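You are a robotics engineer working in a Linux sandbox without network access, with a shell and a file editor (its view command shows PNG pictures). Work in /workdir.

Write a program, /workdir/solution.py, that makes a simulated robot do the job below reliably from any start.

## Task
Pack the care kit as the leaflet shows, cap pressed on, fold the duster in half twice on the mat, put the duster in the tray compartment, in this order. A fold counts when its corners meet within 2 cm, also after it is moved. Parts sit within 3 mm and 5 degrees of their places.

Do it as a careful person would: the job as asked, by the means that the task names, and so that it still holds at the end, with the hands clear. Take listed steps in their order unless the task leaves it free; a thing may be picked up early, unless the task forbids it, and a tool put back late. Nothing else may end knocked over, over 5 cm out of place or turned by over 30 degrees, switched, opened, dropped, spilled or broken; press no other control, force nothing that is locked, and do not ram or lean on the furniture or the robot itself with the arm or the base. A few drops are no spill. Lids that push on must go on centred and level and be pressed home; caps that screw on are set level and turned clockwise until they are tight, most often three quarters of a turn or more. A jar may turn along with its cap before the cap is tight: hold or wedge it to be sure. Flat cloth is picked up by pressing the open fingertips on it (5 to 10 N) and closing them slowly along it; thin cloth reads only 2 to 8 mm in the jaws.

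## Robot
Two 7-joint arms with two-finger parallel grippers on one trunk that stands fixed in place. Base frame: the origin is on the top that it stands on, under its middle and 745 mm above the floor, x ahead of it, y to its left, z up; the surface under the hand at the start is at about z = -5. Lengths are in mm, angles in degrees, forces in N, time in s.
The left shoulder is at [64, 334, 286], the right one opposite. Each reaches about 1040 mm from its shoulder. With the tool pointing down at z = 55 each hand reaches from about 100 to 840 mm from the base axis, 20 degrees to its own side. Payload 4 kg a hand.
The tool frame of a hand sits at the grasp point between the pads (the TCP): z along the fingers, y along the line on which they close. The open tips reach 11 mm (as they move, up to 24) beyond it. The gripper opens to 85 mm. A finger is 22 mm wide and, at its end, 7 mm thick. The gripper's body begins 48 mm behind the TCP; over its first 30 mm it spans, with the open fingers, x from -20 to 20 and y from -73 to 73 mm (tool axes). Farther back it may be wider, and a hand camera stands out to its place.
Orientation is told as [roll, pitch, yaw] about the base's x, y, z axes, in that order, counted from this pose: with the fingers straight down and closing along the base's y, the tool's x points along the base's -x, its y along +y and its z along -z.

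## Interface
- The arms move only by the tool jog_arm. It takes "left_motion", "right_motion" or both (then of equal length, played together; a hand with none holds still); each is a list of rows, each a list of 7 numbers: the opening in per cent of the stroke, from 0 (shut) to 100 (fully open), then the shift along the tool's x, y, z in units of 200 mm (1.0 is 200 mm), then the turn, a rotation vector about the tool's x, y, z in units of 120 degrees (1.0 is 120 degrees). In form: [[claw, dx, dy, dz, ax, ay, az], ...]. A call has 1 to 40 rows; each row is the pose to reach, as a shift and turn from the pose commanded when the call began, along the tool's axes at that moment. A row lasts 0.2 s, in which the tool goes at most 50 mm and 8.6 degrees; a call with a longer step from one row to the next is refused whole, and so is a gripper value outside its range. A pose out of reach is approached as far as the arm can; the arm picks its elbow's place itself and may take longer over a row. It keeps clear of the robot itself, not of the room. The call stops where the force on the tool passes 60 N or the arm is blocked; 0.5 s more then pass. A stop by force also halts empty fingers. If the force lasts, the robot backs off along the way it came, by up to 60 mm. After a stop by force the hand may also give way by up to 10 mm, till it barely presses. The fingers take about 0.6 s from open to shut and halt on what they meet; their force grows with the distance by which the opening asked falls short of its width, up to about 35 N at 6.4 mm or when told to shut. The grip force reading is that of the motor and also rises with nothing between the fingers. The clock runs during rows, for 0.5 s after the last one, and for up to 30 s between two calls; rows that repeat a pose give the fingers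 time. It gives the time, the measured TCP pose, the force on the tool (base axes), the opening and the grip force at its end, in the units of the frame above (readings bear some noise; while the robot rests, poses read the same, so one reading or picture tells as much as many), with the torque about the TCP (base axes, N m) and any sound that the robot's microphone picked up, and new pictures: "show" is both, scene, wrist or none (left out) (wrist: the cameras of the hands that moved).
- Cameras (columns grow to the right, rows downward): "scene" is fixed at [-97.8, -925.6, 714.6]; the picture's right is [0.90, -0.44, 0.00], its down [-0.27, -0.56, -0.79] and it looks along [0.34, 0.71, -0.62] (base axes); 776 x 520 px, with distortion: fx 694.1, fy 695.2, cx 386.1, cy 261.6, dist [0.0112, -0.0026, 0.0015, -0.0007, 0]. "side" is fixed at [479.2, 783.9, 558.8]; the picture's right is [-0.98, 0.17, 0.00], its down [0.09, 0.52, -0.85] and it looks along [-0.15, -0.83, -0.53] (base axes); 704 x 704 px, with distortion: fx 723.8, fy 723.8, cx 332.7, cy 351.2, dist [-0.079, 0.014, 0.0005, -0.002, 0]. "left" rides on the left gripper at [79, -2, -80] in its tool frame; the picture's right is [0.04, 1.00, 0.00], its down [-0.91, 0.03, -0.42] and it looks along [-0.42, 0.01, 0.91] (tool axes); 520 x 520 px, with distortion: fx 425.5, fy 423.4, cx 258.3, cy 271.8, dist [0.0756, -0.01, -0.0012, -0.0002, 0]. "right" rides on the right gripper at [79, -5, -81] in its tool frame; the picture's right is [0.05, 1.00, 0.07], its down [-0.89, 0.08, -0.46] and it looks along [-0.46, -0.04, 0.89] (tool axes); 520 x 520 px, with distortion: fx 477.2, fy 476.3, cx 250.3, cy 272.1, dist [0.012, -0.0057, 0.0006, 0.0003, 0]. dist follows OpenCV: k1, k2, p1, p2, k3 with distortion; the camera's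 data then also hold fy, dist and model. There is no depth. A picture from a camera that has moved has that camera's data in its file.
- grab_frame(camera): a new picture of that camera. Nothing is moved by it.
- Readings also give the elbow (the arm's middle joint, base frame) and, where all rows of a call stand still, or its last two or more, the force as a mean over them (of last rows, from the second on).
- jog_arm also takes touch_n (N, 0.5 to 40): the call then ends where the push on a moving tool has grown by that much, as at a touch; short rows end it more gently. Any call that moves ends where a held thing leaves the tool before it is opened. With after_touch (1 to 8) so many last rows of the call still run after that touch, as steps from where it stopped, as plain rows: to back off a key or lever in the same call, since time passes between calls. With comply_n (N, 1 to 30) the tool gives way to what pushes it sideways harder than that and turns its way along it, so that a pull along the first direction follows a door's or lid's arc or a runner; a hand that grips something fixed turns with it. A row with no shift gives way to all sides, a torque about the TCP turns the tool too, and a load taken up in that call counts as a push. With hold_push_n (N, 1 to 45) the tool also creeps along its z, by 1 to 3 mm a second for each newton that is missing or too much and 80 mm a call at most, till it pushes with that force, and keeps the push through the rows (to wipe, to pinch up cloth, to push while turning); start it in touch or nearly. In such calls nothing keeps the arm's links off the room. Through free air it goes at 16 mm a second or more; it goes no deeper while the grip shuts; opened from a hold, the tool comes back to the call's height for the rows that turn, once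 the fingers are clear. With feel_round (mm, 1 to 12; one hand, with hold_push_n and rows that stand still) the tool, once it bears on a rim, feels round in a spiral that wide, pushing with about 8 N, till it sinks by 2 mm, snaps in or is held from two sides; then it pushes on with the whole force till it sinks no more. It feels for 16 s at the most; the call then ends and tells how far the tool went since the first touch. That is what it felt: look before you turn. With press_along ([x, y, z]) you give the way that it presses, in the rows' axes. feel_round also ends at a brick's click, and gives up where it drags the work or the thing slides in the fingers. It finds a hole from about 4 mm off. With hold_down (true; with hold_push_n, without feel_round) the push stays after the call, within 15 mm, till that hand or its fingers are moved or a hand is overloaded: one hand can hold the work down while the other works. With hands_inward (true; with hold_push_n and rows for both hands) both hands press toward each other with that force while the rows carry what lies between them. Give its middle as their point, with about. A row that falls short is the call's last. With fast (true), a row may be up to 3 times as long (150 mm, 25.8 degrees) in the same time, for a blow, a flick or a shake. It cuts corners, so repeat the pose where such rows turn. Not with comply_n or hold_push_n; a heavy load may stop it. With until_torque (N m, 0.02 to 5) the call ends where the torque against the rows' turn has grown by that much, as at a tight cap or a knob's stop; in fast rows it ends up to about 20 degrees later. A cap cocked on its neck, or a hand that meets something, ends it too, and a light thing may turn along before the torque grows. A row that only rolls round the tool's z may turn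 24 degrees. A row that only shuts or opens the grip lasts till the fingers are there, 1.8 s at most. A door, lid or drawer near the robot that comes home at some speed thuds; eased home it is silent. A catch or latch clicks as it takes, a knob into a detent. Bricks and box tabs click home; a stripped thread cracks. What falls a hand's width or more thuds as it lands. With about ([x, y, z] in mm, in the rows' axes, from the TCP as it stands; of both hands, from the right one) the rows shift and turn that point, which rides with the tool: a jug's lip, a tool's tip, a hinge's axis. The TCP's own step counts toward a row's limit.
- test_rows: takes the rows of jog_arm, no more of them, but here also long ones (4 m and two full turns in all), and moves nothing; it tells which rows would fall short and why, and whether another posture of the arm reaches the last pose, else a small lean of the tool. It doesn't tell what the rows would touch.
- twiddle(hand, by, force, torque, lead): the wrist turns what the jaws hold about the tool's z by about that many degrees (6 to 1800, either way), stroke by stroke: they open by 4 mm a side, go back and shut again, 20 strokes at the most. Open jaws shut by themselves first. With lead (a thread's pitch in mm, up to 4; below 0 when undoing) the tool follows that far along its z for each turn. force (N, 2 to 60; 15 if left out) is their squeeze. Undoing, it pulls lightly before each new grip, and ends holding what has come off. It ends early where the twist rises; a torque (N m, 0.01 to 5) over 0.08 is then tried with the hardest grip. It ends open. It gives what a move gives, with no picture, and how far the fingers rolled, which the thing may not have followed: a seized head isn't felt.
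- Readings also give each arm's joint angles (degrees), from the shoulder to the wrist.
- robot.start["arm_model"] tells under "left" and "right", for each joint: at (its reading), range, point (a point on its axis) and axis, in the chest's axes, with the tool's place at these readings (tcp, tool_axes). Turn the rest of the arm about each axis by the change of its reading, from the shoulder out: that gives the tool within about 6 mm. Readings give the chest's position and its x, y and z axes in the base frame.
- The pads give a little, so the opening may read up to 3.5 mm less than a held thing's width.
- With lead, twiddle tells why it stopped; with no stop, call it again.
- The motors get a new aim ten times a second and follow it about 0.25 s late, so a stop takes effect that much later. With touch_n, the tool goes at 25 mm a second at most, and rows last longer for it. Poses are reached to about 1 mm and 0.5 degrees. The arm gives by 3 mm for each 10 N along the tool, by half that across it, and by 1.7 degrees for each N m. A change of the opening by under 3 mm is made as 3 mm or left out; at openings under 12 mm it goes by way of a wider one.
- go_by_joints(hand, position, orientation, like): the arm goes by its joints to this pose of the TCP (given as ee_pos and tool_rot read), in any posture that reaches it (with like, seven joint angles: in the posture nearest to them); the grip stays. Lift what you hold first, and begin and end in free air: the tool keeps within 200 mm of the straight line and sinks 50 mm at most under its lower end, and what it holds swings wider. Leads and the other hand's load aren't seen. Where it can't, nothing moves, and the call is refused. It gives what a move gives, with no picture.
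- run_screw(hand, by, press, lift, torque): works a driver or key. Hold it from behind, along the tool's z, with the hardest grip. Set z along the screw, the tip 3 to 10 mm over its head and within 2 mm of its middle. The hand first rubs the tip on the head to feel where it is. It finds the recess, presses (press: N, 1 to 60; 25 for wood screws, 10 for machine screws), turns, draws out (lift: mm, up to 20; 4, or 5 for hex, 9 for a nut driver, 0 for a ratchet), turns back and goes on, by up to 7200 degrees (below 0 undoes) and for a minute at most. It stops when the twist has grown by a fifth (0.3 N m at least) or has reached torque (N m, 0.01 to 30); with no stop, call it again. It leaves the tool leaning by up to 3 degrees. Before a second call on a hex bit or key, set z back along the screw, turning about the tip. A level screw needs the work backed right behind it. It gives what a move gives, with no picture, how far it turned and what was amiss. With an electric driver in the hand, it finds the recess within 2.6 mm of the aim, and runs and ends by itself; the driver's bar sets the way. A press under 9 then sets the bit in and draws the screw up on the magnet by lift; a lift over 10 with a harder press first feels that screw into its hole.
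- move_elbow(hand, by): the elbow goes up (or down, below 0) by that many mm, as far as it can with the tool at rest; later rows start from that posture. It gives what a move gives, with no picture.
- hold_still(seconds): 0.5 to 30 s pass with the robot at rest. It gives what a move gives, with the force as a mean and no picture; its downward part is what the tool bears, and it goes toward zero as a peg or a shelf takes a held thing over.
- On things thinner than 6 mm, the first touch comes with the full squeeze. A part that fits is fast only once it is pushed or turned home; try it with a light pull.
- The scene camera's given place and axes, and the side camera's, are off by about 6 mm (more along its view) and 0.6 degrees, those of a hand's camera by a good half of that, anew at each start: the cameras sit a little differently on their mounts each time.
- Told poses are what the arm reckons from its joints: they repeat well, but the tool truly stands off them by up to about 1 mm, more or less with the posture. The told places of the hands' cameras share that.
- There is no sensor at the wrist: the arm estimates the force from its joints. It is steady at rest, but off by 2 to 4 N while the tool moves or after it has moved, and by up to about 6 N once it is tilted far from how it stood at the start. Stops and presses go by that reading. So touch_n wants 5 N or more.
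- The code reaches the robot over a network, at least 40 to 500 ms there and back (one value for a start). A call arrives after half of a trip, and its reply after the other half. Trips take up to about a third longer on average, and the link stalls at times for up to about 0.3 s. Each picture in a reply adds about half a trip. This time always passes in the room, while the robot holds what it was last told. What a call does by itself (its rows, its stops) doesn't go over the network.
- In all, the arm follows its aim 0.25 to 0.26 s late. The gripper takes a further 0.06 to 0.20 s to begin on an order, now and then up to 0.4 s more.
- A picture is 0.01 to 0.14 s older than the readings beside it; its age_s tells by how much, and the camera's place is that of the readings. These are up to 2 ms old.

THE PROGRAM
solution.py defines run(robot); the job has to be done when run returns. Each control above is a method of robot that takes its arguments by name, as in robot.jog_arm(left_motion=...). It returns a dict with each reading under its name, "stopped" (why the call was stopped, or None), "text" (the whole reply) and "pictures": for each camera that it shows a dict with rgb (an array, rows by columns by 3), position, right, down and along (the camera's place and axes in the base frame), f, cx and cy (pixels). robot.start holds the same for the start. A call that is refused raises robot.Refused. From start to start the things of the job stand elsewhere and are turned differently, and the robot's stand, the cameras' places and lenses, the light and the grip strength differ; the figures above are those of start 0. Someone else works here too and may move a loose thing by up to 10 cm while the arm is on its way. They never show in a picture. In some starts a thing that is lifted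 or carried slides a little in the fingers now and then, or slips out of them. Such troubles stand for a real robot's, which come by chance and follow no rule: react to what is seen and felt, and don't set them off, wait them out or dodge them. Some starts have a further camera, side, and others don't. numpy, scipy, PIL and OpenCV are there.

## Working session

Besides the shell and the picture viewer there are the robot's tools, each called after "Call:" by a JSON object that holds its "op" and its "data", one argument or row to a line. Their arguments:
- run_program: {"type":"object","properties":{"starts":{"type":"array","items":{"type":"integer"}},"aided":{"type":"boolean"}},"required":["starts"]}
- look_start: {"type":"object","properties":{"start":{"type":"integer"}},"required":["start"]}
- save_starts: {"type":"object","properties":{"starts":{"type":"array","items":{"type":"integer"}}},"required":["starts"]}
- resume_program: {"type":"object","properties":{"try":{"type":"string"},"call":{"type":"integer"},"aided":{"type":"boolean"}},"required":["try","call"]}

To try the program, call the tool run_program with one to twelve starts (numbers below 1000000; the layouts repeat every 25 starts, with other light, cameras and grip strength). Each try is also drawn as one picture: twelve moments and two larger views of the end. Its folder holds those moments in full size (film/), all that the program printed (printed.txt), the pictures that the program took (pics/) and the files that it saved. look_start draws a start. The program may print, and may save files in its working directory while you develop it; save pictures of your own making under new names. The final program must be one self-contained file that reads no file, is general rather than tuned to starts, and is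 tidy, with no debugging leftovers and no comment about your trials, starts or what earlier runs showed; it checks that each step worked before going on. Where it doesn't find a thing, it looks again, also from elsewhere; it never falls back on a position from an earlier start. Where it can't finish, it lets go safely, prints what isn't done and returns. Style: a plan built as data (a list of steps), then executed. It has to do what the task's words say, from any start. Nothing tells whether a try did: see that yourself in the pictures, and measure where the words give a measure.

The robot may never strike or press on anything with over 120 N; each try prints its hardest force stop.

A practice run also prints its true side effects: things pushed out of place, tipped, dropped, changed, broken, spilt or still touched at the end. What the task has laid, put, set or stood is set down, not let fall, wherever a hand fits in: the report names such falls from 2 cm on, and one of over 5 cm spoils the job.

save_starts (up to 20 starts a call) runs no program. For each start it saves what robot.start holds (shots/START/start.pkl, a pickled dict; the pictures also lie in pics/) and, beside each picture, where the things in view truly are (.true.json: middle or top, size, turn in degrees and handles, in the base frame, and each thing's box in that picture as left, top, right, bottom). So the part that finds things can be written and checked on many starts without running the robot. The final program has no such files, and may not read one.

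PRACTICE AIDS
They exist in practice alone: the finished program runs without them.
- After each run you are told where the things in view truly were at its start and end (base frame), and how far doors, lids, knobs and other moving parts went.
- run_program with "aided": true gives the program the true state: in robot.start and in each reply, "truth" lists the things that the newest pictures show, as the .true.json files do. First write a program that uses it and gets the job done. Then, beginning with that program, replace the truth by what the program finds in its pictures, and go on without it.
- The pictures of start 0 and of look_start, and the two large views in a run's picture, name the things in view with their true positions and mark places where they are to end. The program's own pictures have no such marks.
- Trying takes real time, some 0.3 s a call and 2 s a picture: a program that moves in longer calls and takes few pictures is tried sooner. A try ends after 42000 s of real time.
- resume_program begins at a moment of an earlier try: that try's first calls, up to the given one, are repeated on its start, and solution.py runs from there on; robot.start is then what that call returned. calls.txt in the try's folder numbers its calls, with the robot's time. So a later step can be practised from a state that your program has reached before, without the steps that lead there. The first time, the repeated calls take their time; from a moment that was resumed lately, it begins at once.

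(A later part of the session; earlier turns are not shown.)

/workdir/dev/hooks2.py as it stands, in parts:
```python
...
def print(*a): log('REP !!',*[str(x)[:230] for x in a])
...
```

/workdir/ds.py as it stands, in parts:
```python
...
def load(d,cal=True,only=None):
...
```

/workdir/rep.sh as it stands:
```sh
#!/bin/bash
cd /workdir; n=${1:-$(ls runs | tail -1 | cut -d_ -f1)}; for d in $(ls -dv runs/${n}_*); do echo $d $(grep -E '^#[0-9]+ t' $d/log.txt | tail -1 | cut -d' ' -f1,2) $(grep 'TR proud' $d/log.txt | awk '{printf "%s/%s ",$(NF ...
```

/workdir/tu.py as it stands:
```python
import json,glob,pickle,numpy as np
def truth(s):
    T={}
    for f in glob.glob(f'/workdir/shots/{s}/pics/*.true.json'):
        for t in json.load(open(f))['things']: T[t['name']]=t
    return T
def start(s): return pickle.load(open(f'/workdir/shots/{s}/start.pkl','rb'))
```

```bash
cd /workdir && ./rep.sh 054; cat pv.py; cat dev/hooks.py dev/hooks2.py dev/cx.py | head -150
```

```text
runs/054_start27 #450 t838.4 0.6/0.0 -0.1/0.0 -0.0/0.0 0.0/0.0 0.2/0.0 0.2/0.0 0.6/0.0 0.8/0.0
> uster  [[-140,135],[-141,-136],[137,-135],[136,136]] d [12,20] s0.61 y1.32/-0.25
>  once  [[-2,0],[4,-268],[77,-231],[-2,-4]] d [1,-1] s0.62 y1.33/-0.25 pinch 6 2.2 2.2
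> twice 32 [[-4,-16],[-1,0],[19,-17],[-5,-19]] d [3,14] s0.54 y1.33/-0.25 scoop 2.2
> twice 33 [[-2,-10],[4,-1],[3,-33],[-3,-18]] d [13,17] s0.44 y1.34/0.35 scoop 11.2
runs/054_start34 #486 t1058.0 0.4/0.0 0.0/0.0 0.2/0.0 1.8/1.0 0.6/0.0 0.6/0.0 0.5/0.0 0.3/0.0 0.6/0.0
> uster  [[-141,137],[-141,-133],[137,-133],[136,138]] d [6,16] s0.62 y1.45/0.35
>  once  [[-1,1],[-3,-264],[5,-269],[-1,-2]] d [0,-3] s0.72 y1.46/-0.33 pinch 6 2.1 2.1
> twice 11 [[1,-6],[-1,2],[5,-1],[1,-9]] d [-2,7] s0.81 y1.47/-0.32 scoop 2.3
> twice 20 [[13,15],[12,17],[5,-2],[11,9]] d [-5,-7] s0.45 y1.46/0.42 scoop 12.0
runs/054_start35 #481 t953.8 0.4/0.0 -0.1/0.0 0.2/0.0 0.5/1.0 0.3/0.0 -0.0/0.0 0.1/0.0 0.7/0.0
> uster  [[-141,135],[-141,-135],[136,-136],[136,136]] d [-13,30] s0.68 y0.97/0.31
>  once  [[-2,0],[1,-270],[2,-270],[-2,-2]] d [0,-1] s0.71 y0.98/-0.26 pinch 6 2.7 2.1
> twice 4 [[-1,1],[2,0],[2,-1],[0,-1]] d [-1,-1] s0.65 y0.99/-0.26 scoop 2.4
> twice 9 [[-1,0],[3,-7],[3,-9],[-1,-3]] d [5,0] s0.62 y0.98/0.25 scoop 14.4
runs/054_start38 #469 t878.2 0.6/0.0 0.1/0.0 0.4/0.0 0.6/0.0 0.6/0.0 0.6/0.0 0.7/0.0 1.5/0.0
> uster  [[-141,136],[-141,-135],[137,-135],[137,136]] d [-5,-24] s0.68 y0.92/0.40
>  once  [[-1,1],[0,-267],[1,-267],[0,0]] d [-1,-4] s0.76 y0.93/-0.21 pinch 6 1.9 1.9
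> twice 7 [[1,-5],[2,1],[2,-3],[2,-6]] d [-2,6] s0.61 y0.93/-0.20 scoop 1.9
> twice 6 [[5,1],[4,3],[3,-3],[4,0]] d [-2,-15] s0.62 y0.93/0.31 scoop 3.3
runs/054_start39 #474 t1027.7 0.5/0.0 -0.0/0.0 0.7/0.0 0.7/0.0 0.3/0.0 0.3/0.0 0.5/0.0 1.1/0.0
> uster  [[-140,135],[-140,-135],[138,-135],[138,137]] d [-4,-25] s0.69 y1.11/-0.29
>  once  [[-1,0],[2,-268],[4,-269],[2,-1]] d [0,-2] s0.75 y1.13/-0.29 pinch 6 1.9 1.9
> twice 4 [[0,0],[3,-1],[3,-2],[2,-1]] d [0,0] s0.80 y1.13/-0.30 scoop 2.5
> twice 11 [[-1,0],[4,-9],[4,-10],[0,-3]] d [5,0] s0.64 y1.14/0.37 scoop 13.6
runs/054_start43 #467 t905.6 0.3/0.0 -0.2/0.0 0.4/0.0 0.3/0.0 0.2/0.0 0.0/0.0 0.0/0.0 0.7/0.0
> uster  [[-141,135],[-141,-135],[136,-135],[136,136]] d [16,-15] s0.64 y1.49/-0.46
>  once  [[-2,0],[-4,-264],[10,-271],[-2,-4]] d [0,-3] s0.65 y1.51/0.44 pinch 6 2.1 2.1
> twice 14 [[-4,-7],[-6,-1],[3,0],[-4,-11]] d [3,7] s0.57 y1.50/0.09 scoop 2.4
> twice 5 [[1,-1],[-1,0],[0,-4],[0,-4]] d [2,-5] s0.74 y1.52/0.29 scoop 5.9
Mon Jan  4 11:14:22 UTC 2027
# pv.py run starts idx(from the first picture whose tag starts with key) size cols [crop]
import sys,pickle,cv2,numpy as np
run,starts,idx,size,cols=sys.argv[1],eval(sys.argv[2]),eval(sys.argv[3]),int(sys.argv[4]),int(sys.argv[5]); crop=eval(sys.argv[6]) if len(sys.argv)>6 else None; key=sys.argv[7] if len(sys.argv)>7 else 'exp'
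ims=[]
for s in starts:
    D=[d for d in pickle.load(open(f'runs/{run}_start{s}/data.pkl','rb')) if key in d['tag']]
    for i in idx:
        im=cv2.imdecode(D[i]['pic']['rgb'],1)[...,::-1] if i<len(D) else np.zeros((520,520,3),np.uint8)
        if crop: im=im[crop[1]:crop[3],crop[0]:crop[2]]
        im=cv2.resize(np.ascontiguousarray(im),(size,size*im.shape[0]//im.shape[1]),interpolation=cv2.INTER_AREA); cv2.putText(im,f'{s}:{i}',(3,14),0,.5,(255,255,255),1); ims.append(im)
ims+=[0*ims[0]]*(-len(ims)%cols)
cv2.imwrite('v/m.png',np.vstack([np.hstack(ims[i:i+cols]) for i in range(0,len(ims),cols)]))

# ---- dev hooks
import pickle, time
_LOG=open('log.txt','w')
def log(*a): _LOG.write(' '.join(str(np.round(x,1).tolist()) if isinstance(x,(np.ndarray,float)) else str(x) for x in a)+'\n'); _LOG.flush()
TRUTH={}
_call=Body.call
def _logged(self,control,**k):
    try: r=_call(self,control,**k)
    except Trouble as e: log('REFUSED',e); raise
    Body.n=getattr(Body,'n',0)+1
    extra=[l[:200] for l in r['text'].split('\n') if not l.startswith(('left_','right_','chest','t:','picture')) and 'joints allow' not in l]
    for h in ('left','right'):
        if h+'_motion' in k or k.get('hand')==h:
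            log('#%d t%.1f'%(Body.n,r['t']),control[:3],h[0],{a:b for a,b in k.items() if a in('touch_n','hold_push_n','feel_round','comply_n')} or '',r[h+'_ee_pos'],r[h+'_tool_rot'],'F',r[h+'_force'],'gap',r[h+'_finger_gap'],r[h+'_finger_force'],'q',[round(x) for x in r[h+'_joint angles']],extra or '')
    return r
Body.call=_logged
class Spy:
    def __init__(s,r):
        s._r=r
        if 'arm_model' not in r.start: r.start['arm_model']=pickle.loads(bytes.fromhex(AM))
        for t in r.start.get('truth',[]): TRUTH[t['name']]=t
    def __getattr__(s,k): return getattr(s._r,k)
    def grab_frame(s,camera):
        r=s._r.grab_frame(camera=camera); Body.n=getattr(Body,'n',0)+1
        for t in r.get('truth',[]):
            o=TRUTH.get(t['name']); TRUTH[t['name']]=t
        Spy.last=r
        log('#%d PIC'%Body.n,camera,getattr(Spy,'tag',''))
        return r

import builtins, traceback, sys
DATA=[]; TN={p:('small wax tin' if p is TIN else p.name) for p in LOOSE+RACKED}
def print(*a): log('REP !!',*[str(x)[:230] for x in a])
def _stack(): return '/'.join(f.name for f in traceback.extract_stack()[:-2] if f.name not in('<module>','run','carry_out','_run','w','_look','<genexpr>','look_at','_co','_judge') and 'solution' in f.filename)
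def _look(self):
    Spy.tag=_stack(); p=self.body.robot.grab_frame(camera=self.name)['pictures'][self.name]
    DATA.append(dict(tag=Spy.tag,n=Body.n,pic={**p,'rgb':cv2.imencode('.png',p['rgb'])[1]},truth=Spy.last.get('truth'),hand=self.name,cam=(self.camera_error.at,self.camera_error.axes),
        reply={k:v for k,v in self.body.reply.items() if k.startswith(('left_','right_'))}))
    return View(self,p)
Arm.look=_look
def terr(part,pose):
    t=TRUTH.get(TN[part])
    return (pose.out(part.middle)-t['centre'],'tilt',round(np.degrees(np.arccos(np.clip(pose.axes[2,2],-1,1)))),t['tilt']) if t else (pose.out(part.middle),'tilt',round(np.degrees(np.arccos(np.clip(pose.axes[2,2],-1,1)))))
def trace(o,name,f):
    g=o[name] if isinstance(o,dict) else getattr(o,name)
    def w(*a,**k):
        t=time.process_time(); r=g(*a,**k); log('TR',name,*f(r,*a,**k),'(%.1fs)'%(time.process_time()-t)); return r
    o.__setitem__(name,w) if isinstance(o,dict) else setattr(o,name,w)
G_=globals()
trace(Bench,'judge',lambda r,b,p,*a,**k:(_stack().split('/')[-2:],p.name,[round(float(x[1]),2) for x in r[:3]],*(terr(p,r[0][0]) if r else ())))
trace(G_,'plan_transfer',lambda r,b,p,*a:(p.name,)+((r.cost,'pitch',round(np.degrees(np.arctan2(r.grip.axes[2,0],-r.grip.axes[2,2])))) if r else (None,)))
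trace(G_,'grip_seen',lambda r,p,g,v,*a:(p.name,(g@r.inverse()).at,spin_of((g@r.inverse()).axes),round(support(p.shape,v.tool@r.inverse(),[v]),2)*100,*terr(p,v.tool@r.inverse())))
trace(G_,'proud_by',lambda r,b,p:(p.name,r,TRUTH and TRUTH[TN[p]]['foot_top_z'][0]-TRUTH['wooden tray']['foot_top_z'][1]-p.seat.at[2]))
def _P(p): return None if p is None else (p.at,p.axes)
def dump_state(b):
    return dict(n=Body.n,**{k:_P(getattr(b,k)) for k in('tray','mat','rack','leaflet')},places={p.name:_P(q) for p,q in b.places.items()},packed=[p.name for p in b.packed],cam=[_P(b.left.camera_error),_P(b.right.camera_error)],searching=b.searching,tcp=b.right.pose.at)
def load_state(b,s):
    N={p.name:p for p in TN}
    for k in('tray','mat','rack','leaflet'): setattr(b,k,s[k] and Pose(*s[k]))
    b.places={N[k]:Pose(*v) for k,v in s['places'].items()}; b.packed=[N[k] for k in s['packed']]; b.searching=s['searching']
    b.left.camera_error,b.right.camera_error=[Pose(*c) for c in s['cam']]
STATES={}
_carry=carry_out
def _co(b,step):
    STATES[step.name]=dump_state(b); log('REP STEP',step.name,'#%d'%Body.n); return _carry(b,step)
carry_out=_co
_run=run
def run(robot):
    try: _run(Spy(robot))
    except Exception: log('REP CRASH',traceback.format_exc()[-900:])
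    finally: pickle.dump(DATA,open('data.pkl','wb')); pickle.dump(STATES,open('states.pkl','wb')); log('REP END')

def corners(b,arm=None):
    (arm or b.right).look(); return np.array(TRUTH['duster']['own_corners'])
def spread(C): return round(max(norm(p-q) for p in C for q in C))
def rep(b,name,frame,arm=None):
    C=corners(b,arm); D=frame.into(C)
    log('REP >',name,spread(C) if spread(C)<200 else '',str(np.round(D-(D.mean(0) if spread(C)<200 else 0)).astype(int).tolist()).replace(' ',''),'top',round(TRUTH['duster']['top_z']-b.mat.at[2])); return C
def cloth_bench(b,attempt=0):
    truth_bench(b); b.packed=list(TN); park(b,b.left)
def dsc(c): return '-' if not c.holds else '%d:%s'%(c.cost,''.join('%s%d%s'%(h.arm.name[0].upper(),h.lean,'o' if h.camera>0 else 'i') for h in c.holds))
```

```bash
cd /workdir && cat src/a_base.py src/b_arm.py
```

```text
"""Pack the care kit, fold the duster twice on the mat and lay it in the tray's compartment.

Lengths are in mm, angles in degrees and forces in N. The frames of the tray and of the mat have
x pointing away from the robot, y to its left and z up.
"""
from contextlib import suppress
from dataclasses import dataclass, replace
from functools import cached_property, lru_cache
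from itertools import islice, permutations, product

import cv2
import numpy as np
from scipy.optimize import linear_sum_assignment
from scipy.spatial.transform import Rotation

X, Y, Z = np.eye(3)
FINGERS_DOWN = np.diag([-1.0, 1.0, -1.0])


class Trouble(Exception):
    """A step did not work out."""


# ---------------------------------------------------------------------------------------------
# Geometry
# ---------------------------------------------------------------------------------------------

def norm(vector):
    return np.linalg.norm(vector, axis=-1)


def unit(vector):
    return vector / np.maximum(norm(vector), 1e-9)[..., None]


def level(vector):
    return vector * [1, 1, 0]


def bearing(vector):
    return np.degrees(np.arctan2(vector[1], vector[0]))


def wrap(angle, period=360):
    return (angle + period / 2) % period - period / 2


def sin(angle):
    return np.sin(np.radians(angle))


def cos(angle):
    return np.cos(np.radians(angle))


def spin(rotation_vector):
    return cv2.Rodrigues(np.radians(np.asarray(rotation_vector, float)))[0]


def spin_of(axes):
    return Rotation.from_matrix(axes).as_rotvec(degrees=True)


def hand_axes(yaw, pitch=0.0):
    """Tool axes with the fingers down, tipped about their closing line (camera up if above 0)."""
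    return spin(yaw * Z) @ spin(pitch * Y) @ FINGERS_DOWN


@dataclass(frozen=True)
class Pose:
    """A frame: its origin and, as columns, its axes."""
    at: np.ndarray
    axes: np.ndarray

    def __matmul__(self, other):
        return Pose(self.out(other.at), self.axes @ other.axes)

    def __add__(self, shift):
        return Pose(self.at + shift, self.axes)

    def out(self, points):
        return np.asarray(points, float) @ self.axes.T + self.at

    def into(self, points):
        return (points - self.at) @ self.axes

    def inverse(self):
        return Pose(-self.at @ self.axes, self.axes.T)

    def turned(self, rotation_vector):
        return Pose(self.at, spin(rotation_vector) @ self.axes)

    def toward(self, other, share):
        return Pose(self.at + share * (other.at - self.at),
                    self.axes @ spin(share * spin_of(self.axes.T @ other.axes)))

    @property
    def yaw(self):
        return bearing(self.axes[:, 0])


def upright(at, yaw=0.0):
    return Pose(np.asarray(at, float), spin(yaw * Z))


@dataclass(frozen=True)
class Block:
    """A box that the hands keep clear of; its edges along z are rounded."""
    pose: Pose
    low: tuple
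    high: tuple
    rounding: float = 0.0

    @cached_property
    def top(self):
        return self.pose.out(list(product(*zip(self.low, self.high))))[:, 2].max()

    def distance(self, points):
        local = self.pose.into(points)
        beyond = np.maximum(self.low - local, local - self.high)
        across = beyond[..., :2] + self.rounding
        side = norm(np.maximum(across, 0)) + np.minimum(across.max(-1), 0) - self.rounding
        end = beyond[..., 2]
        return np.hypot(np.maximum(side, 0), np.maximum(end, 0)) + np.minimum(np.maximum(side, end), 0)


def pillar(at, radius, bottom, top):
    return Block(upright(level(at)), (-radius, -radius, bottom), (radius, radius, top), radius)


def box_skin(low, high, spacing):
    """Points on the faces of a box."""
    ticks = [np.linspace(a, b, int(np.ceil((b - a) / spacing)) + 1) for a, b in zip(low, high)]
    grid = np.stack(np.meshgrid(*ticks), -1).reshape(-1, 3)
    return grid[(np.isclose(grid, low) | np.isclose(grid, high)).any(1)]


def ring(radius, height, count):
    angles = (np.arange(count) + 0.5) * 360 / count
    return np.c_[radius * cos(angles), radius * sin(angles), np.full(count, height)]


# ---------------------------------------------------------------------------------------------
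# The arms
# ---------------------------------------------------------------------------------------------

STROKE = 85.0
PAD_HALF_WIDTH = 11.0
LINK_RADIUS = 46.0


def tip_reach(gap):
    """How far the fingertips stand beyond the TCP; they swing on a linkage."""
    return np.sqrt(57.1 ** 2 - (gap / 2 - 5) ** 2) - 32.6


def finger_boxes(gap):
    """Pad, back and knuckle of both fingers, each as its low and high corner in the tool frame."""
    inner, tip = gap / 2, tip_reach(gap)
    boxes = [((-11, inner, tip - 40), (11, inner + 7.5, tip)),
             ((-11, inner + 7, tip - 40), (11, inner + 14, tip - 6)),
             ((-16, inner, tip - 70), (16, inner + 31, tip - 39))]
    return boxes + [((a[0], -b[1], a[2]), (b[0], -a[1], b[2])) for a, b in boxes]


@lru_cache(None)
def hand_skin(gap):
    """Points on the fingers, linkage, palm, counterweight, cameras and wrist, in the tool frame."""
    linkage = 64 + gap / 8
    boxes = [((-10, -linkage, -90), (10, linkage, -50)), ((-20, -42, -100), (20, 42, -48)),
             ((-55, -16, -119), (-30, 16, -82)), ((63, -13, -115), (97, 13, -83)),
             ((35, -46, -165), (80, 46, -142))]
    return np.vstack([box_skin(*box, 8) for box in finger_boxes(gap)]
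                     + [box_skin(*box, 16) for box in boxes]
                     + [ring(39 if z > -260 else 55, z, 14) for z in range(-100, -350, -20)])


class Arm:
    """One arm: its readings, and its kinematics with the elbow straight above the reach."""

    def __init__(self, body, name):
        self.body, self.name = body, name
        model = body.reply["arm_model"][name]
        points = np.array(model["point"]) + body.reply["chest position"]
        self.shoulder = level(points[0]) + points[1, 2] * Z
        self.upper, self.fore = norm(points[3] - points[1]), norm(points[5] - points[3])
        self.hand = norm(np.subtract(model["tcp"], model["point"][5]))
        self.sense = np.sign(model["axis"][0][2])
        self.limits = np.array(model["range"])
        self.aim = self.pose
        self.aim_gap = min(self.gap, STROKE)
        self.load = np.empty((0, 3))
        self.camera_error = upright(np.zeros(3))
        self.mount = self.pose.inverse() @ self.look().camera

    def reading(self, key):
        return np.array(self.body.reply[f"{self.name}_{key}"], float)

    @property
    def pose(self):
        turn = Rotation.from_euler("xyz", self.reading("tool_rot"), degrees=True)
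        return Pose(self.reading("ee_pos"), turn.as_matrix() @ FINGERS_DOWN)

    @property
    def gap(self):
        return float(self.reading("finger_gap"))

    @property
    def holds_something(self):
        return self.aim_gap == 0 and self.gap > 0.7

    def joints_for(self, pose):
        wrist = pose.at - self.hand * pose.axes[:, 2] - self.shoulder
        stretch = (wrist @ wrist - self.upper ** 2 - self.fore ** 2) / (2 * self.upper * self.fore)
        elbow = np.degrees(np.arccos(np.clip(stretch, -1, 1)))
        lift = bearing([wrist[2], norm(wrist[:2])]) - bearing(
            [self.upper + self.fore * cos(elbow), self.fore * sin(elbow)])
        rest = (spin(bearing(wrist) * Z) @ spin((lift + elbow) * Y)).T @ pose.axes * [-1, -1, 1]
        twist = wrap(bearing(rest[:, 2]), 180)
        rest = spin(-twist * Z) @ rest
        bend, roll = bearing([rest[2, 2], rest[0, 2]]), bearing([rest[1, 1], rest[1, 0]])
        return np.array([self.sense * bearing(wrist), lift, 0, elbow,
                         -self.sense * twist, bend, -self.sense * roll])

    def pose_for(self, joints):
        twists = joints[::2] * self.sense * [1, -1, -1, -1]
        at, axes = self.shoulder, np.eye(3)
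        for twist, bend, length in zip(twists, joints[1::2], (self.upper, self.fore, self.hand)):
            axes = axes @ spin(twist * Z) @ spin(bend * Y)
            at = at + length * axes[:, 2]
        return Pose(at, axes @ spin(twists[3] * Z) * [-1, -1, 1])

    def links(self, joints):
        """Points along the middle of the upper arm and the forearm."""
        upper, fore = (spin(self.sense * joints[0] * Z) @ spin(bend * Y) @ Z for bend in np.cumsum(joints[[1, 3]]))
        shares = np.linspace(0, 1, 10)[1:, None]
        return self.shoulder + np.vstack([shares * self.upper * upper, self.upper * upper + shares * self.fore * fore])

    def slack(self, pose):
        """Degrees left to the nearest joint limit; a nearly straight elbow counts as one."""
        joints = self.joints_for(pose)
        return min((joints - self.limits[:, 0]).min(), (self.limits[:, 1] - joints).min(),
                   (joints[3] - 14) / 2)

    def move(self, *waypoints, **options):
        return self.body.move({self: waypoints}, **options)

    def set_gap(self, gap, rows=2):
        self.move((self.aim, gap), rows=rows, dwell=1)

    def settle(self, pose):
        """Go to a pose nearby and take out what the joints' friction leaves over."""
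        for _ in range(4):
            self.aim = self.pose
            self.move(pose, step=20, dwell=1)
            self.check()
            if norm(self.pose.at - pose.at) < 0.3:
                break

    def swing(self, pose):
        """Go to a pose by the joints, in the planned posture."""
        angles = Rotation.from_matrix(pose.axes @ FINGERS_DOWN).as_euler("xyz", degrees=True)
        reply = self.body.call("go_by_joints", hand=self.name, position=pose.at.tolist(),
                               orientation=angles.tolist(), like=self.joints_for(pose).tolist())
        self.aim = self.pose if reply["stopped"] else pose
        self.check()

    def check(self):
        if self.body.reply["stopped"]:
            raise Trouble(f"the {self.name} arm was stopped: {self.body.reply['stopped']}")

    def clearance(self, poses, blocks, gap=None, load=None):
        """The least distance from the hand and its load, at these poses, to the blocks."""
        skin = np.vstack([hand_skin(round(self.aim_gap if gap is None else gap)),
                          self.load if load is None else load])
        points = np.vstack([pose.out(skin) for pose in poses])
        coarse = points[::12]
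        near = [block for block in blocks if block.distance(coarse).min() < 90]
        return min([block.distance(points).min() for block in near], default=50.0)

    def raised(self, pose, height, radius, straight):
        """The pose moved up to a height and out from the arm's column, where it is short of them."""
        outward = level(pose.at - self.shoulder)
        return Pose(pose.at + max(0, height - pose.at[2]) * Z + max(0, radius - norm(outward)) * unit(outward),
                    hand_axes(bearing(pose.axes[:, 1]) - 90) if straight else pose.axes)

    def sweep(self, start, end):
        """The tool's poses while the joints go evenly from one set of angles to another."""
        count = int(np.abs((end - start) * [3, 3, 2, 3, 1, 2, 0.8]).max() / 6) + 3
        return [self.pose_for(joints) for joints in np.linspace(start, end, count)]

    def route(self, goal, blocks):
        """The lowest chain of joint moves to the goal that stays clear of the blocks."""
        start, here = self.pose, self.reading("joint angles")
        wanted = min(20, self.clearance([start, goal], blocks) - 2)
        floor = min(start.at[2], goal.at[2])
        routes = []
        for straight, rise, radius in product((False, True), (0, 40, 80, 130, 200, 280), (0, 180, 320)):
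            first, last = (self.raised(pose, floor + rise, radius, straight) for pose in (start, goal))
            routes.append([first, last])
        for rise in (0, 80, 160):
            first, last = (self.raised(pose, floor + rise, 0, False) for pose in (start, goal))
            for a, b in permutations(map(self.joints_for, (first, last))):
                routes.append([first, self.pose_for(np.r_[a[0], b[1:]]), last])
        best, widest = None, min(3, wanted)
        for vias in routes:
            route = [via for via in vias if min(norm(via.at - start.at), norm(via.at - goal.at)) > 5] + [goal]
            if any(self.slack(via) < 0 for via in route[:-1]):
                continue
            stops = [here] + [self.joints_for(pose) for pose in route]
            room = self.clearance([pose for a, b in zip(stops, stops[1:]) for pose in self.sweep(a, b)], blocks)
            if room >= wanted:
                return route
            if room > widest:
                best, widest = route, room
        if best is None:
            raise Trouble(f"the {self.name} arm has no clear way")
        return best

    def travel(self, goal, blocks):
        """Go to a pose by a clear way; a load is carried slowly."""
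        for pose in self.route(goal, blocks):
            if len(self.load):
                if self.move(*self.sweep(self.joints_for(self.aim), self.joints_for(pose))[1:], step=22):
                    continue
                self.check()
            self.swing(pose)

    def look(self):
        return View(self, self.body.robot.grab_frame(camera=self.name)["pictures"][self.name])

    def blocks(self):
        """Its hand, cameras and links, for the other arm to keep clear of."""
        return [Block(self.pose, (-45, -75, -330), (45, 75, -45), 30), Block(self.pose, (-16, -60, -45), (16, 60, 25)),
                Block(self.pose, (-55, -46, -165), (97, 46, -83)),
                *(pillar(point, LINK_RADIUS, point[2] - LINK_RADIUS, point[2] + LINK_RADIUS)
                  for point in self.links(self.joints_for(self.pose))[1::2])]


class Body:
    """The robot: both arms, their cameras and the latest readings."""

    def __init__(self, robot):
        self.robot, self.reply = robot, robot.start
        self.left, self.right = Arm(self, "left"), Arm(self, "right")

    def call(self, control, **arguments):
        try:
            self.reply = getattr(self.robot, control)(**arguments)
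        except self.robot.Refused as refusal:
            raise Trouble(f"{control} was refused: {refusal}") from None
        return self.reply

    def move(self, paths, step=40.0, rows=1, dwell=0, **options):
        """Lead hands together along straight lines through waypoints: poses or (pose, gap) pairs.

        Each leg takes at least so many rows, of at most one step each. Tells whether all were run.
        """
        tracks = {arm: [(arm.aim, arm.aim_gap)] for arm in paths}
        for ends in zip(*paths.values()):
            legs = [(track, *track[-1], *(end if isinstance(end, tuple) else (end, track[-1][1])))
                    for track, end in zip(tracks.values(), ends)]
            count = int(np.ceil(max(max(rows, norm(b.at - a.at) / step, norm(spin_of(a.axes.T @ b.axes)) / 8)
                                    for _, a, _, b, _ in legs)))
            for track, a, gap_a, b, gap_b in legs:
                track += [(a.toward(b, share), gap_a + share * (gap_b - gap_a))
                          for share in np.arange(1, count + 1) / count]
        tracks = {arm: track[1:] + track[-1:] * dwell for arm, track in tracks.items()}
        for first in range(0, max(map(len, tracks.values())), 40):
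            motions = {}
            for arm, track in tracks.items():
                batch, back = track[first:first + 40], arm.aim.inverse()
                motions[f"{arm.name}_motion"] = [
                    np.r_[np.clip(100 * gap / STROKE, 0, 100), (back @ pose).at / 200,
                          spin_of((back @ pose).axes) / 120].tolist() for pose, gap in batch]
                arm.aim, arm.aim_gap = batch[-1]
            reply = self.call("jog_arm", **motions, **options)
            cut_short = bool(reply["stopped"]) or "out of reach" in reply["text"]
            if cut_short or "hold_push_n" in options:
                for arm in paths:
                    arm.aim = arm.pose
            if cut_short:
                return False
        return True

    def blocks(self, table):
        """The robot's own columns, foot plates, shoulders and middle post."""
        blocks = [pillar(np.zeros(3), 47, table, 400), Block(upright(np.zeros(3)), (-80, -25, 60), (80, 25, 135))]
        for arm in (self.left, self.right):
            blocks += [pillar(arm.shoulder, 48, table, 330), pillar(arm.shoulder, 75, 190, 335),
                       Block(upright(level(arm.shoulder)), (-56, -56, table), (56, 56, 1))]
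        return blocks
```

```bash
cd /workdir && python3 pv.py 054 '(27,43)' '(2,3,4,5)' 400 4 None find_cloth
```

```text
(no output)
```

View /workdir/v/m.png

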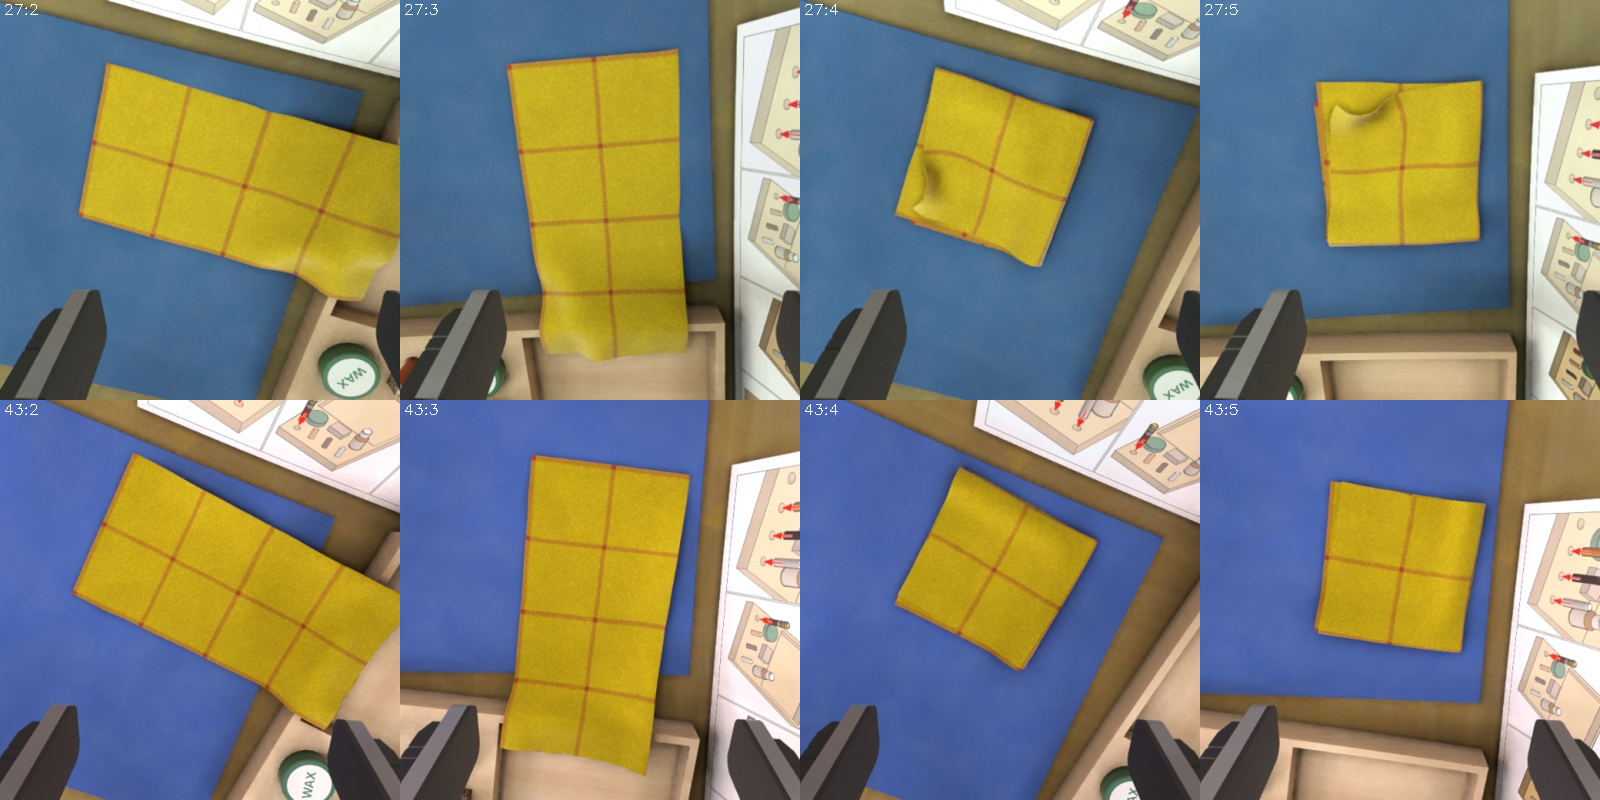

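```bash
cd /workdir && python3 - <<'E'
import pickle
for d in pickle.load(open('runs/054_start34/data.pkl','rb'))[-14:]: print(d['n'],d['tag'])
E
cat > pl.py <<'E'
# pl.py run starts idx(negative from the end) size cols
import sys,pickle,cv2,numpy as np
run,starts,idx,size,cols=sys.argv[1],eval(sys.argv[2]),eval(sys.argv[3]),int(sys.argv[4]),int(sys.argv[5])
ims=[]
for s in starts:
    D=pickle.load(open(f'runs/{run}_start{s}/data.pkl','rb'))
    for i in idx:
        im=cv2.imdecode(D[i]['pic']['rgb'],1)[...,::-1]
        im=cv2.resize(np.ascontiguousarray(im),(size,size),interpolation=cv2.INTER_AREA); cv2.putText(im,f'{s}:{i}',(3,14),0,.5,(255,255,255),1); ims.append(im)
ims+=[0*ims[0]]*(-len(ims)%cols)
cv2.imwrite('v/m.png',np.vstack([np.hstack(ims[i:i+cols]) for i in range(0,len(ims),cols)]))
E
python3 pl.py 054 '(34,35,38)' '(-4,-3,-2,-1)' 400 4
```

```text
405 pack/proud_by
410 fold_first/find_cloth/find_cloth
413 fold_first/find_cloth/find_cloth
419 fold_first/check_unmoved
439 check_fold/find_cloth/find_cloth
442 check_fold/find_cloth/find_cloth
446 fold_second/check_unmoved
452 fold_second/take
461 check_fold/find_cloth/find_cloth
464 check_fold/find_cloth/find_cloth
468 stow/check_unmoved
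473 stow/take
481 check_stowed/check_fold/find_cloth/find_cloth
484 check_stowed/check_fold/find_cloth/find_cloth
```

View /workdir/v/m.png

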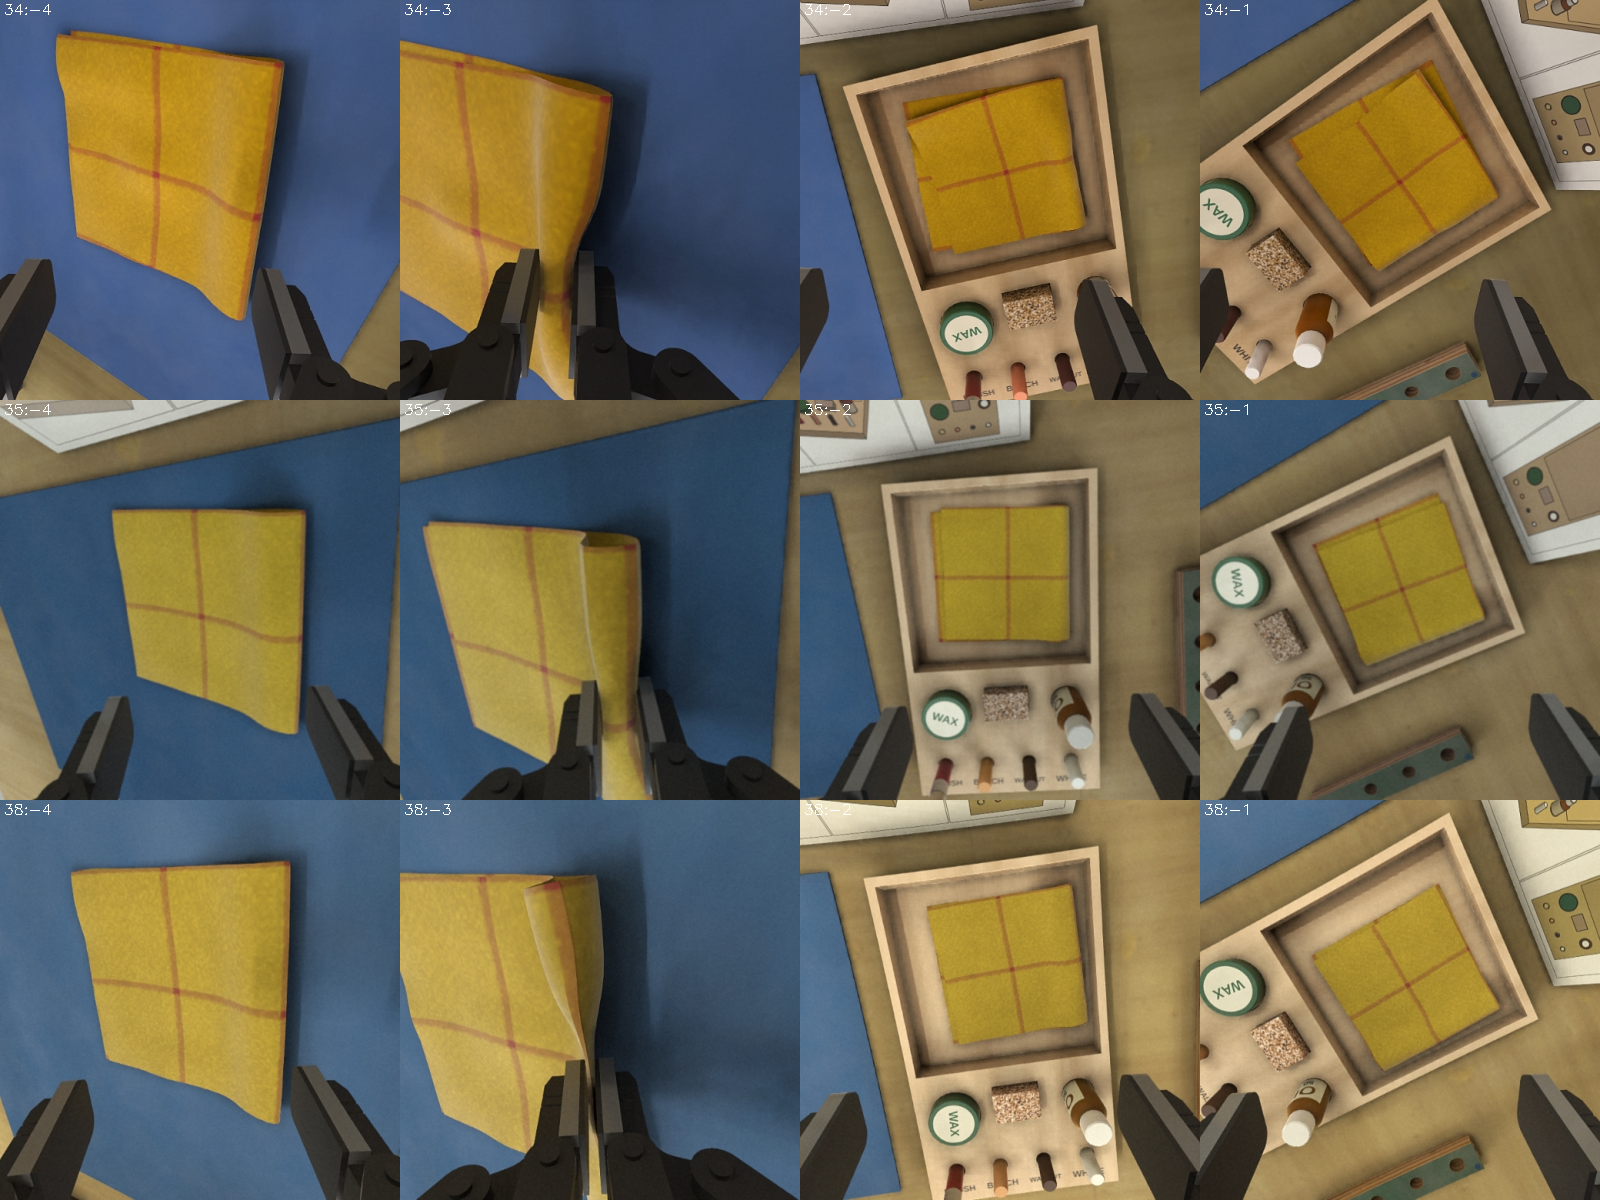

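```bash
cd /workdir && cat mk.sh && cat src/e_bench.py | sed -n 1,140p && grep -n "LOOSE\b" src/d_things.py
```

```text
#!/bin/bash
# mk.sh files... : builds solution.py with the arm model embedded (for resumes)
cd /workdir; cat "$@" > solution.py
python3 - <<'F'
import pickle,sys; sys.path.insert(0,'/workdir')
from tu import *
open('/workdir/solution.py','a').write('AM=%r\n'%pickle.dumps(start(0)['arm_model']).hex())
F
# ---------------------------------------------------------------------------------------------
# Finding things
# ---------------------------------------------------------------------------------------------

NOMINAL_TABLE = -5.0
LIKELY = 0.42
WIDE = (14, 9, 6, 4, 3)
OVERVIEW = ((-20, 430), (20, 430), (56, 530))
SWEEP = ((95, 170), (30, 170), (15, 400), (8, 630), (-22, 630), (-20, 400),
         (-30, 170), (-55, 400), (-52, 630), (-90, 400), (-90, 170))


class Bench:
    """What is known of the work on the table, and the ways to look at it."""

    def __init__(self, robot):
        self.body = Body(robot)
        self.left, self.right = self.body.left, self.body.right
        self.tray = self.mat = self.rack = self.leaflet = self.cloth = self.cloth_tone = None
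        self.places, self.last_near, self.packed = {}, {}, []
        self.searching, self.tray_moved = True, False

    @property
    def table(self):
        return NOMINAL_TABLE if self.tray is None else self.tray.at[2] - TRAY_HEIGHT

    def ground(self):
        """The table and the low things on which a part can rest."""
        blocks = [Block(upright(self.table * Z), (-2e3, -2e3, -500), (2e3, 2e3, 0))]
        for pose, (x, y) in ((self.mat, MAT_HALF), (self.rack, RACK_HALF)):
            blocks += [] if pose is None else [Block(pose, (-x, -y, -40), (x, y, 0))]
        if self.tray is not None:
            (x, y), (length, width) = TRAY_HALF, COMPARTMENT_HALF
            near, far = COMPARTMENT_MIDDLE[0] - length, COMPARTMENT_MIDDLE[0] + length
            blocks += [Block(self.tray, (x0, y0, -40), (x1, y1, top)) for x0, y0, x1, y1, top in (
                (-x, -y, near, y, 0), (far, -y, x, y, 0), (-x, -y, x, -width, 0), (-x, width, x, y, 0),
                (-x, -y, x, y, -COMPARTMENT_DEPTH))]
        return blocks

    def floor_at(self, point):
        """The height of the ground under a point."""
        tops = [(block, block.pose.at[2] + block.high[2]) for block in self.ground()]
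        return max(top for block, top in tops if block.distance(level(point) + (top - 1) * Z) < 0)

    def parts(self, *without):
        places = self.places | {part: self.tray @ part.seat for part in self.packed}
        return [part.block(pose) for part, pose in places.items() if part not in without]

    def room(self):
        """The robot's trunk, the leaning leaflet and all that is behind it."""
        blocks = self.body.blocks(self.table)
        if self.leaflet is not None:
            blocks += [Block(self.leaflet, (LEAFLET_DEPTH, -2e3, -500), (2e3, 2e3, 2e3))]
            blocks += [Block(self.leaflet, (LEAFLET_RISE[0] * step / 8, -LEAFLET_HALF, -40),
                             (LEAFLET_DEPTH, LEAFLET_HALF, LEAFLET_RISE[2] * (step + 1) / 8)) for step in range(8)]
        return blocks

    def blocks(self, arm, *without):
        """All that an arm has to keep clear of. While a part is missing, it may stand anywhere."""
        other = self.left if arm is self.right else self.right
        unknown = [Block(upright(self.table * Z), (-2e3, -2e3, 0), (2e3, 2e3, 95))] if self.searching else []
        return self.ground() + self.parts(*without) + self.room() + other.blocks() + unknown

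    def look_at(self, arm, target, distance, turn=0.0, pitch=20.0, part=None):
        """Take a picture of a point from as near to the wanted distance, turn and pitch as is safe."""
        blocks, screens = self.blocks(arm), self.parts(part) + self.room()
        changes = product((0, -40, 50, 110, 200), (0, -20, 20, -45, 45), (0, -10, 10, -20, 20, -32, 32))
        for farther, aside, tip in sorted(changes, key=lambda change: norm(np.divide(change, (60, 30, 12)))):
            axes = hand_axes(bearing(target - arm.shoulder) + 180 + turn + aside, pitch + tip)
            pose = Pose(target - axes @ arm.mount.out((distance + farther) * (Z - 0.08 * Y)), axes)
            if arm.slack(pose) < 3 or arm.clearance([pose], blocks) < 22:
                continue
            sight = np.linspace(target, (pose @ arm.mount).at, 40)
            if part is None or all(block.distance(sight).min() > 3 for block in screens):
                arm.travel(pose, blocks)
                arm.move(pose)
                return [arm.look()]
        return []

    def look_around(self, spots, distance, offset):
        """Pictures of spots on the table, each given by its bearing and distance from the right arm."""
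        foot = level(self.right.shoulder) + self.table * Z
        return [view for azimuth, radius in spots for view in self.look_at(
            self.right, foot + spin((azimuth + offset) * Z) @ X * radius, distance, pitch=min(25, radius / 14))]

    def find_tray(self, views):
        rests = [upright((self.table + TRAY_HEIGHT) * Z, yaw) for yaw in range(0, 360, 3)]
        guesses = seek(TRAY, rests, views, 400 * X, 620, 3)[:4]
        give = (10, 10, 10 if self.tray is None else 0, 0, 0, 3)
        self.tray = confirmed("tray", best_fit(TRAY, guesses, views, give, reaches=(10, 6, 4)), 0.5)
        self.tray_moved = False

    def calibrate(self, arm, views=()):
        """Look at the tray from all round, and correct by it where the camera sits on the hand."""
        views = list(views)
        for distance, turn, pitch in ((360, 0, 10), (260, -80, 5), (260, 0, -15), (260, 80, 5)):
            views += self.look_at(arm, self.tray.out(-85 * X), distance, turn, pitch)
        self.tray = fit(TRAY, self.tray, views, (10, 10, 10, 0, 0, 3), self.parts(), (14, 10, 6, 3, 2),
                        camera_give=(3, 3, 3, 0.4, 0.4, 0.4))
        if support(TRAY, self.tray, views, self.parts()) < 0.6:
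            arm.camera_error = upright(np.zeros(3))
            raise Trouble("the tray does not look right from near by")

    def find_mat(self, views):
        rests = [upright((self.table + MAT_HEIGHT) * Z, self.tray.yaw + turn) for turn in range(-44, 45, 2)]
        guesses = seek(MAT, rests, views, self.tray.at, 620, 3)[:4]
        self.mat = confirmed("mat", best_fit(MAT, guesses, views, (10, 10, 0, 0, 0, 3), reaches=(10, 6, 4)), 0.7)

    def find_leaflet(self, views):
        guesses = [guess for guess in seek(LEAFLET, [upright(self.table * Z, self.mat.yaw)], views, self.mat.at, 700, 3)
                   if 0 < self.mat.into(guess.at)[0] - MAT_HALF[0] < 120]
        self.leaflet = confirmed("leaflet", best_fit(LEAFLET, guesses[:1], views, (10, 10, 0, 0, 0, 1)), 0.5)

    def find_rack(self, views):
        rests = [upright((self.table + RACK_HEIGHT) * Z, yaw) for yaw in range(0, 180, 3)]
        taken = self.ground()[1:] + self.room()
        guesses = (guess for guess in seek(RACK, rests, views, self.right.shoulder + 300 * X, 520, 2.5)[:200]
                   if all(block.distance(guess.out(RACK.points) - 16 * Z).min() > 3 for block in taken)
                   and tone_miss(RACK_TONE, guess.out(0.75 * RACK.points), views) < 0.9)
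        self.rack = confirmed("rack", best_fit(RACK, islice(guesses, 3), views, (10, 10, 0, 0, 0, 3)), 0.4)

    def rack_holes(self):
        return [self.rack @ upright([hole, 0, -RACK_DEPTH]) for hole in RACK_HOLES]

    def read_rack(self):
        """See which part stands in which hole of the rack."""
        across = wrap(self.rack.yaw + 90 - bearing(self.rack.at - self.right.shoulder), 180)
        views = [view for turn in (across, across - np.copysign(150, across))
                 for view in self.look_at(self.right, self.rack.at + 20 * Z, 310, turn, 0)]
        self.rack = fit(RACK, self.rack, views, (3, 3, 0, 0, 0, 2), reaches=(5, 3))
        table = [[self.judge(part, [hole], views, (1.5, 1.5, 0.5, 0, 0, 0))[0] for hole in self.rack_holes()]
                 for part in RACKED]
        order = linear_sum_assignment([[score for _, score in row] for row in table], maximize=True)[1]
        for part, row, hole in zip(RACKED, table, order):
            if row[hole][1] > LIKELY / 2:
                self.places[part] = row[hole][0]

    def is_free(self, point, *without):
        return all(block.distance(point) > 4 for block in self.parts(*without) + self.room())

65:LOOSE, RACKED = (TIN, CORK, BOTTLE, CAP), (WHITE, WALNUT, BEECH, BRUSH)
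```

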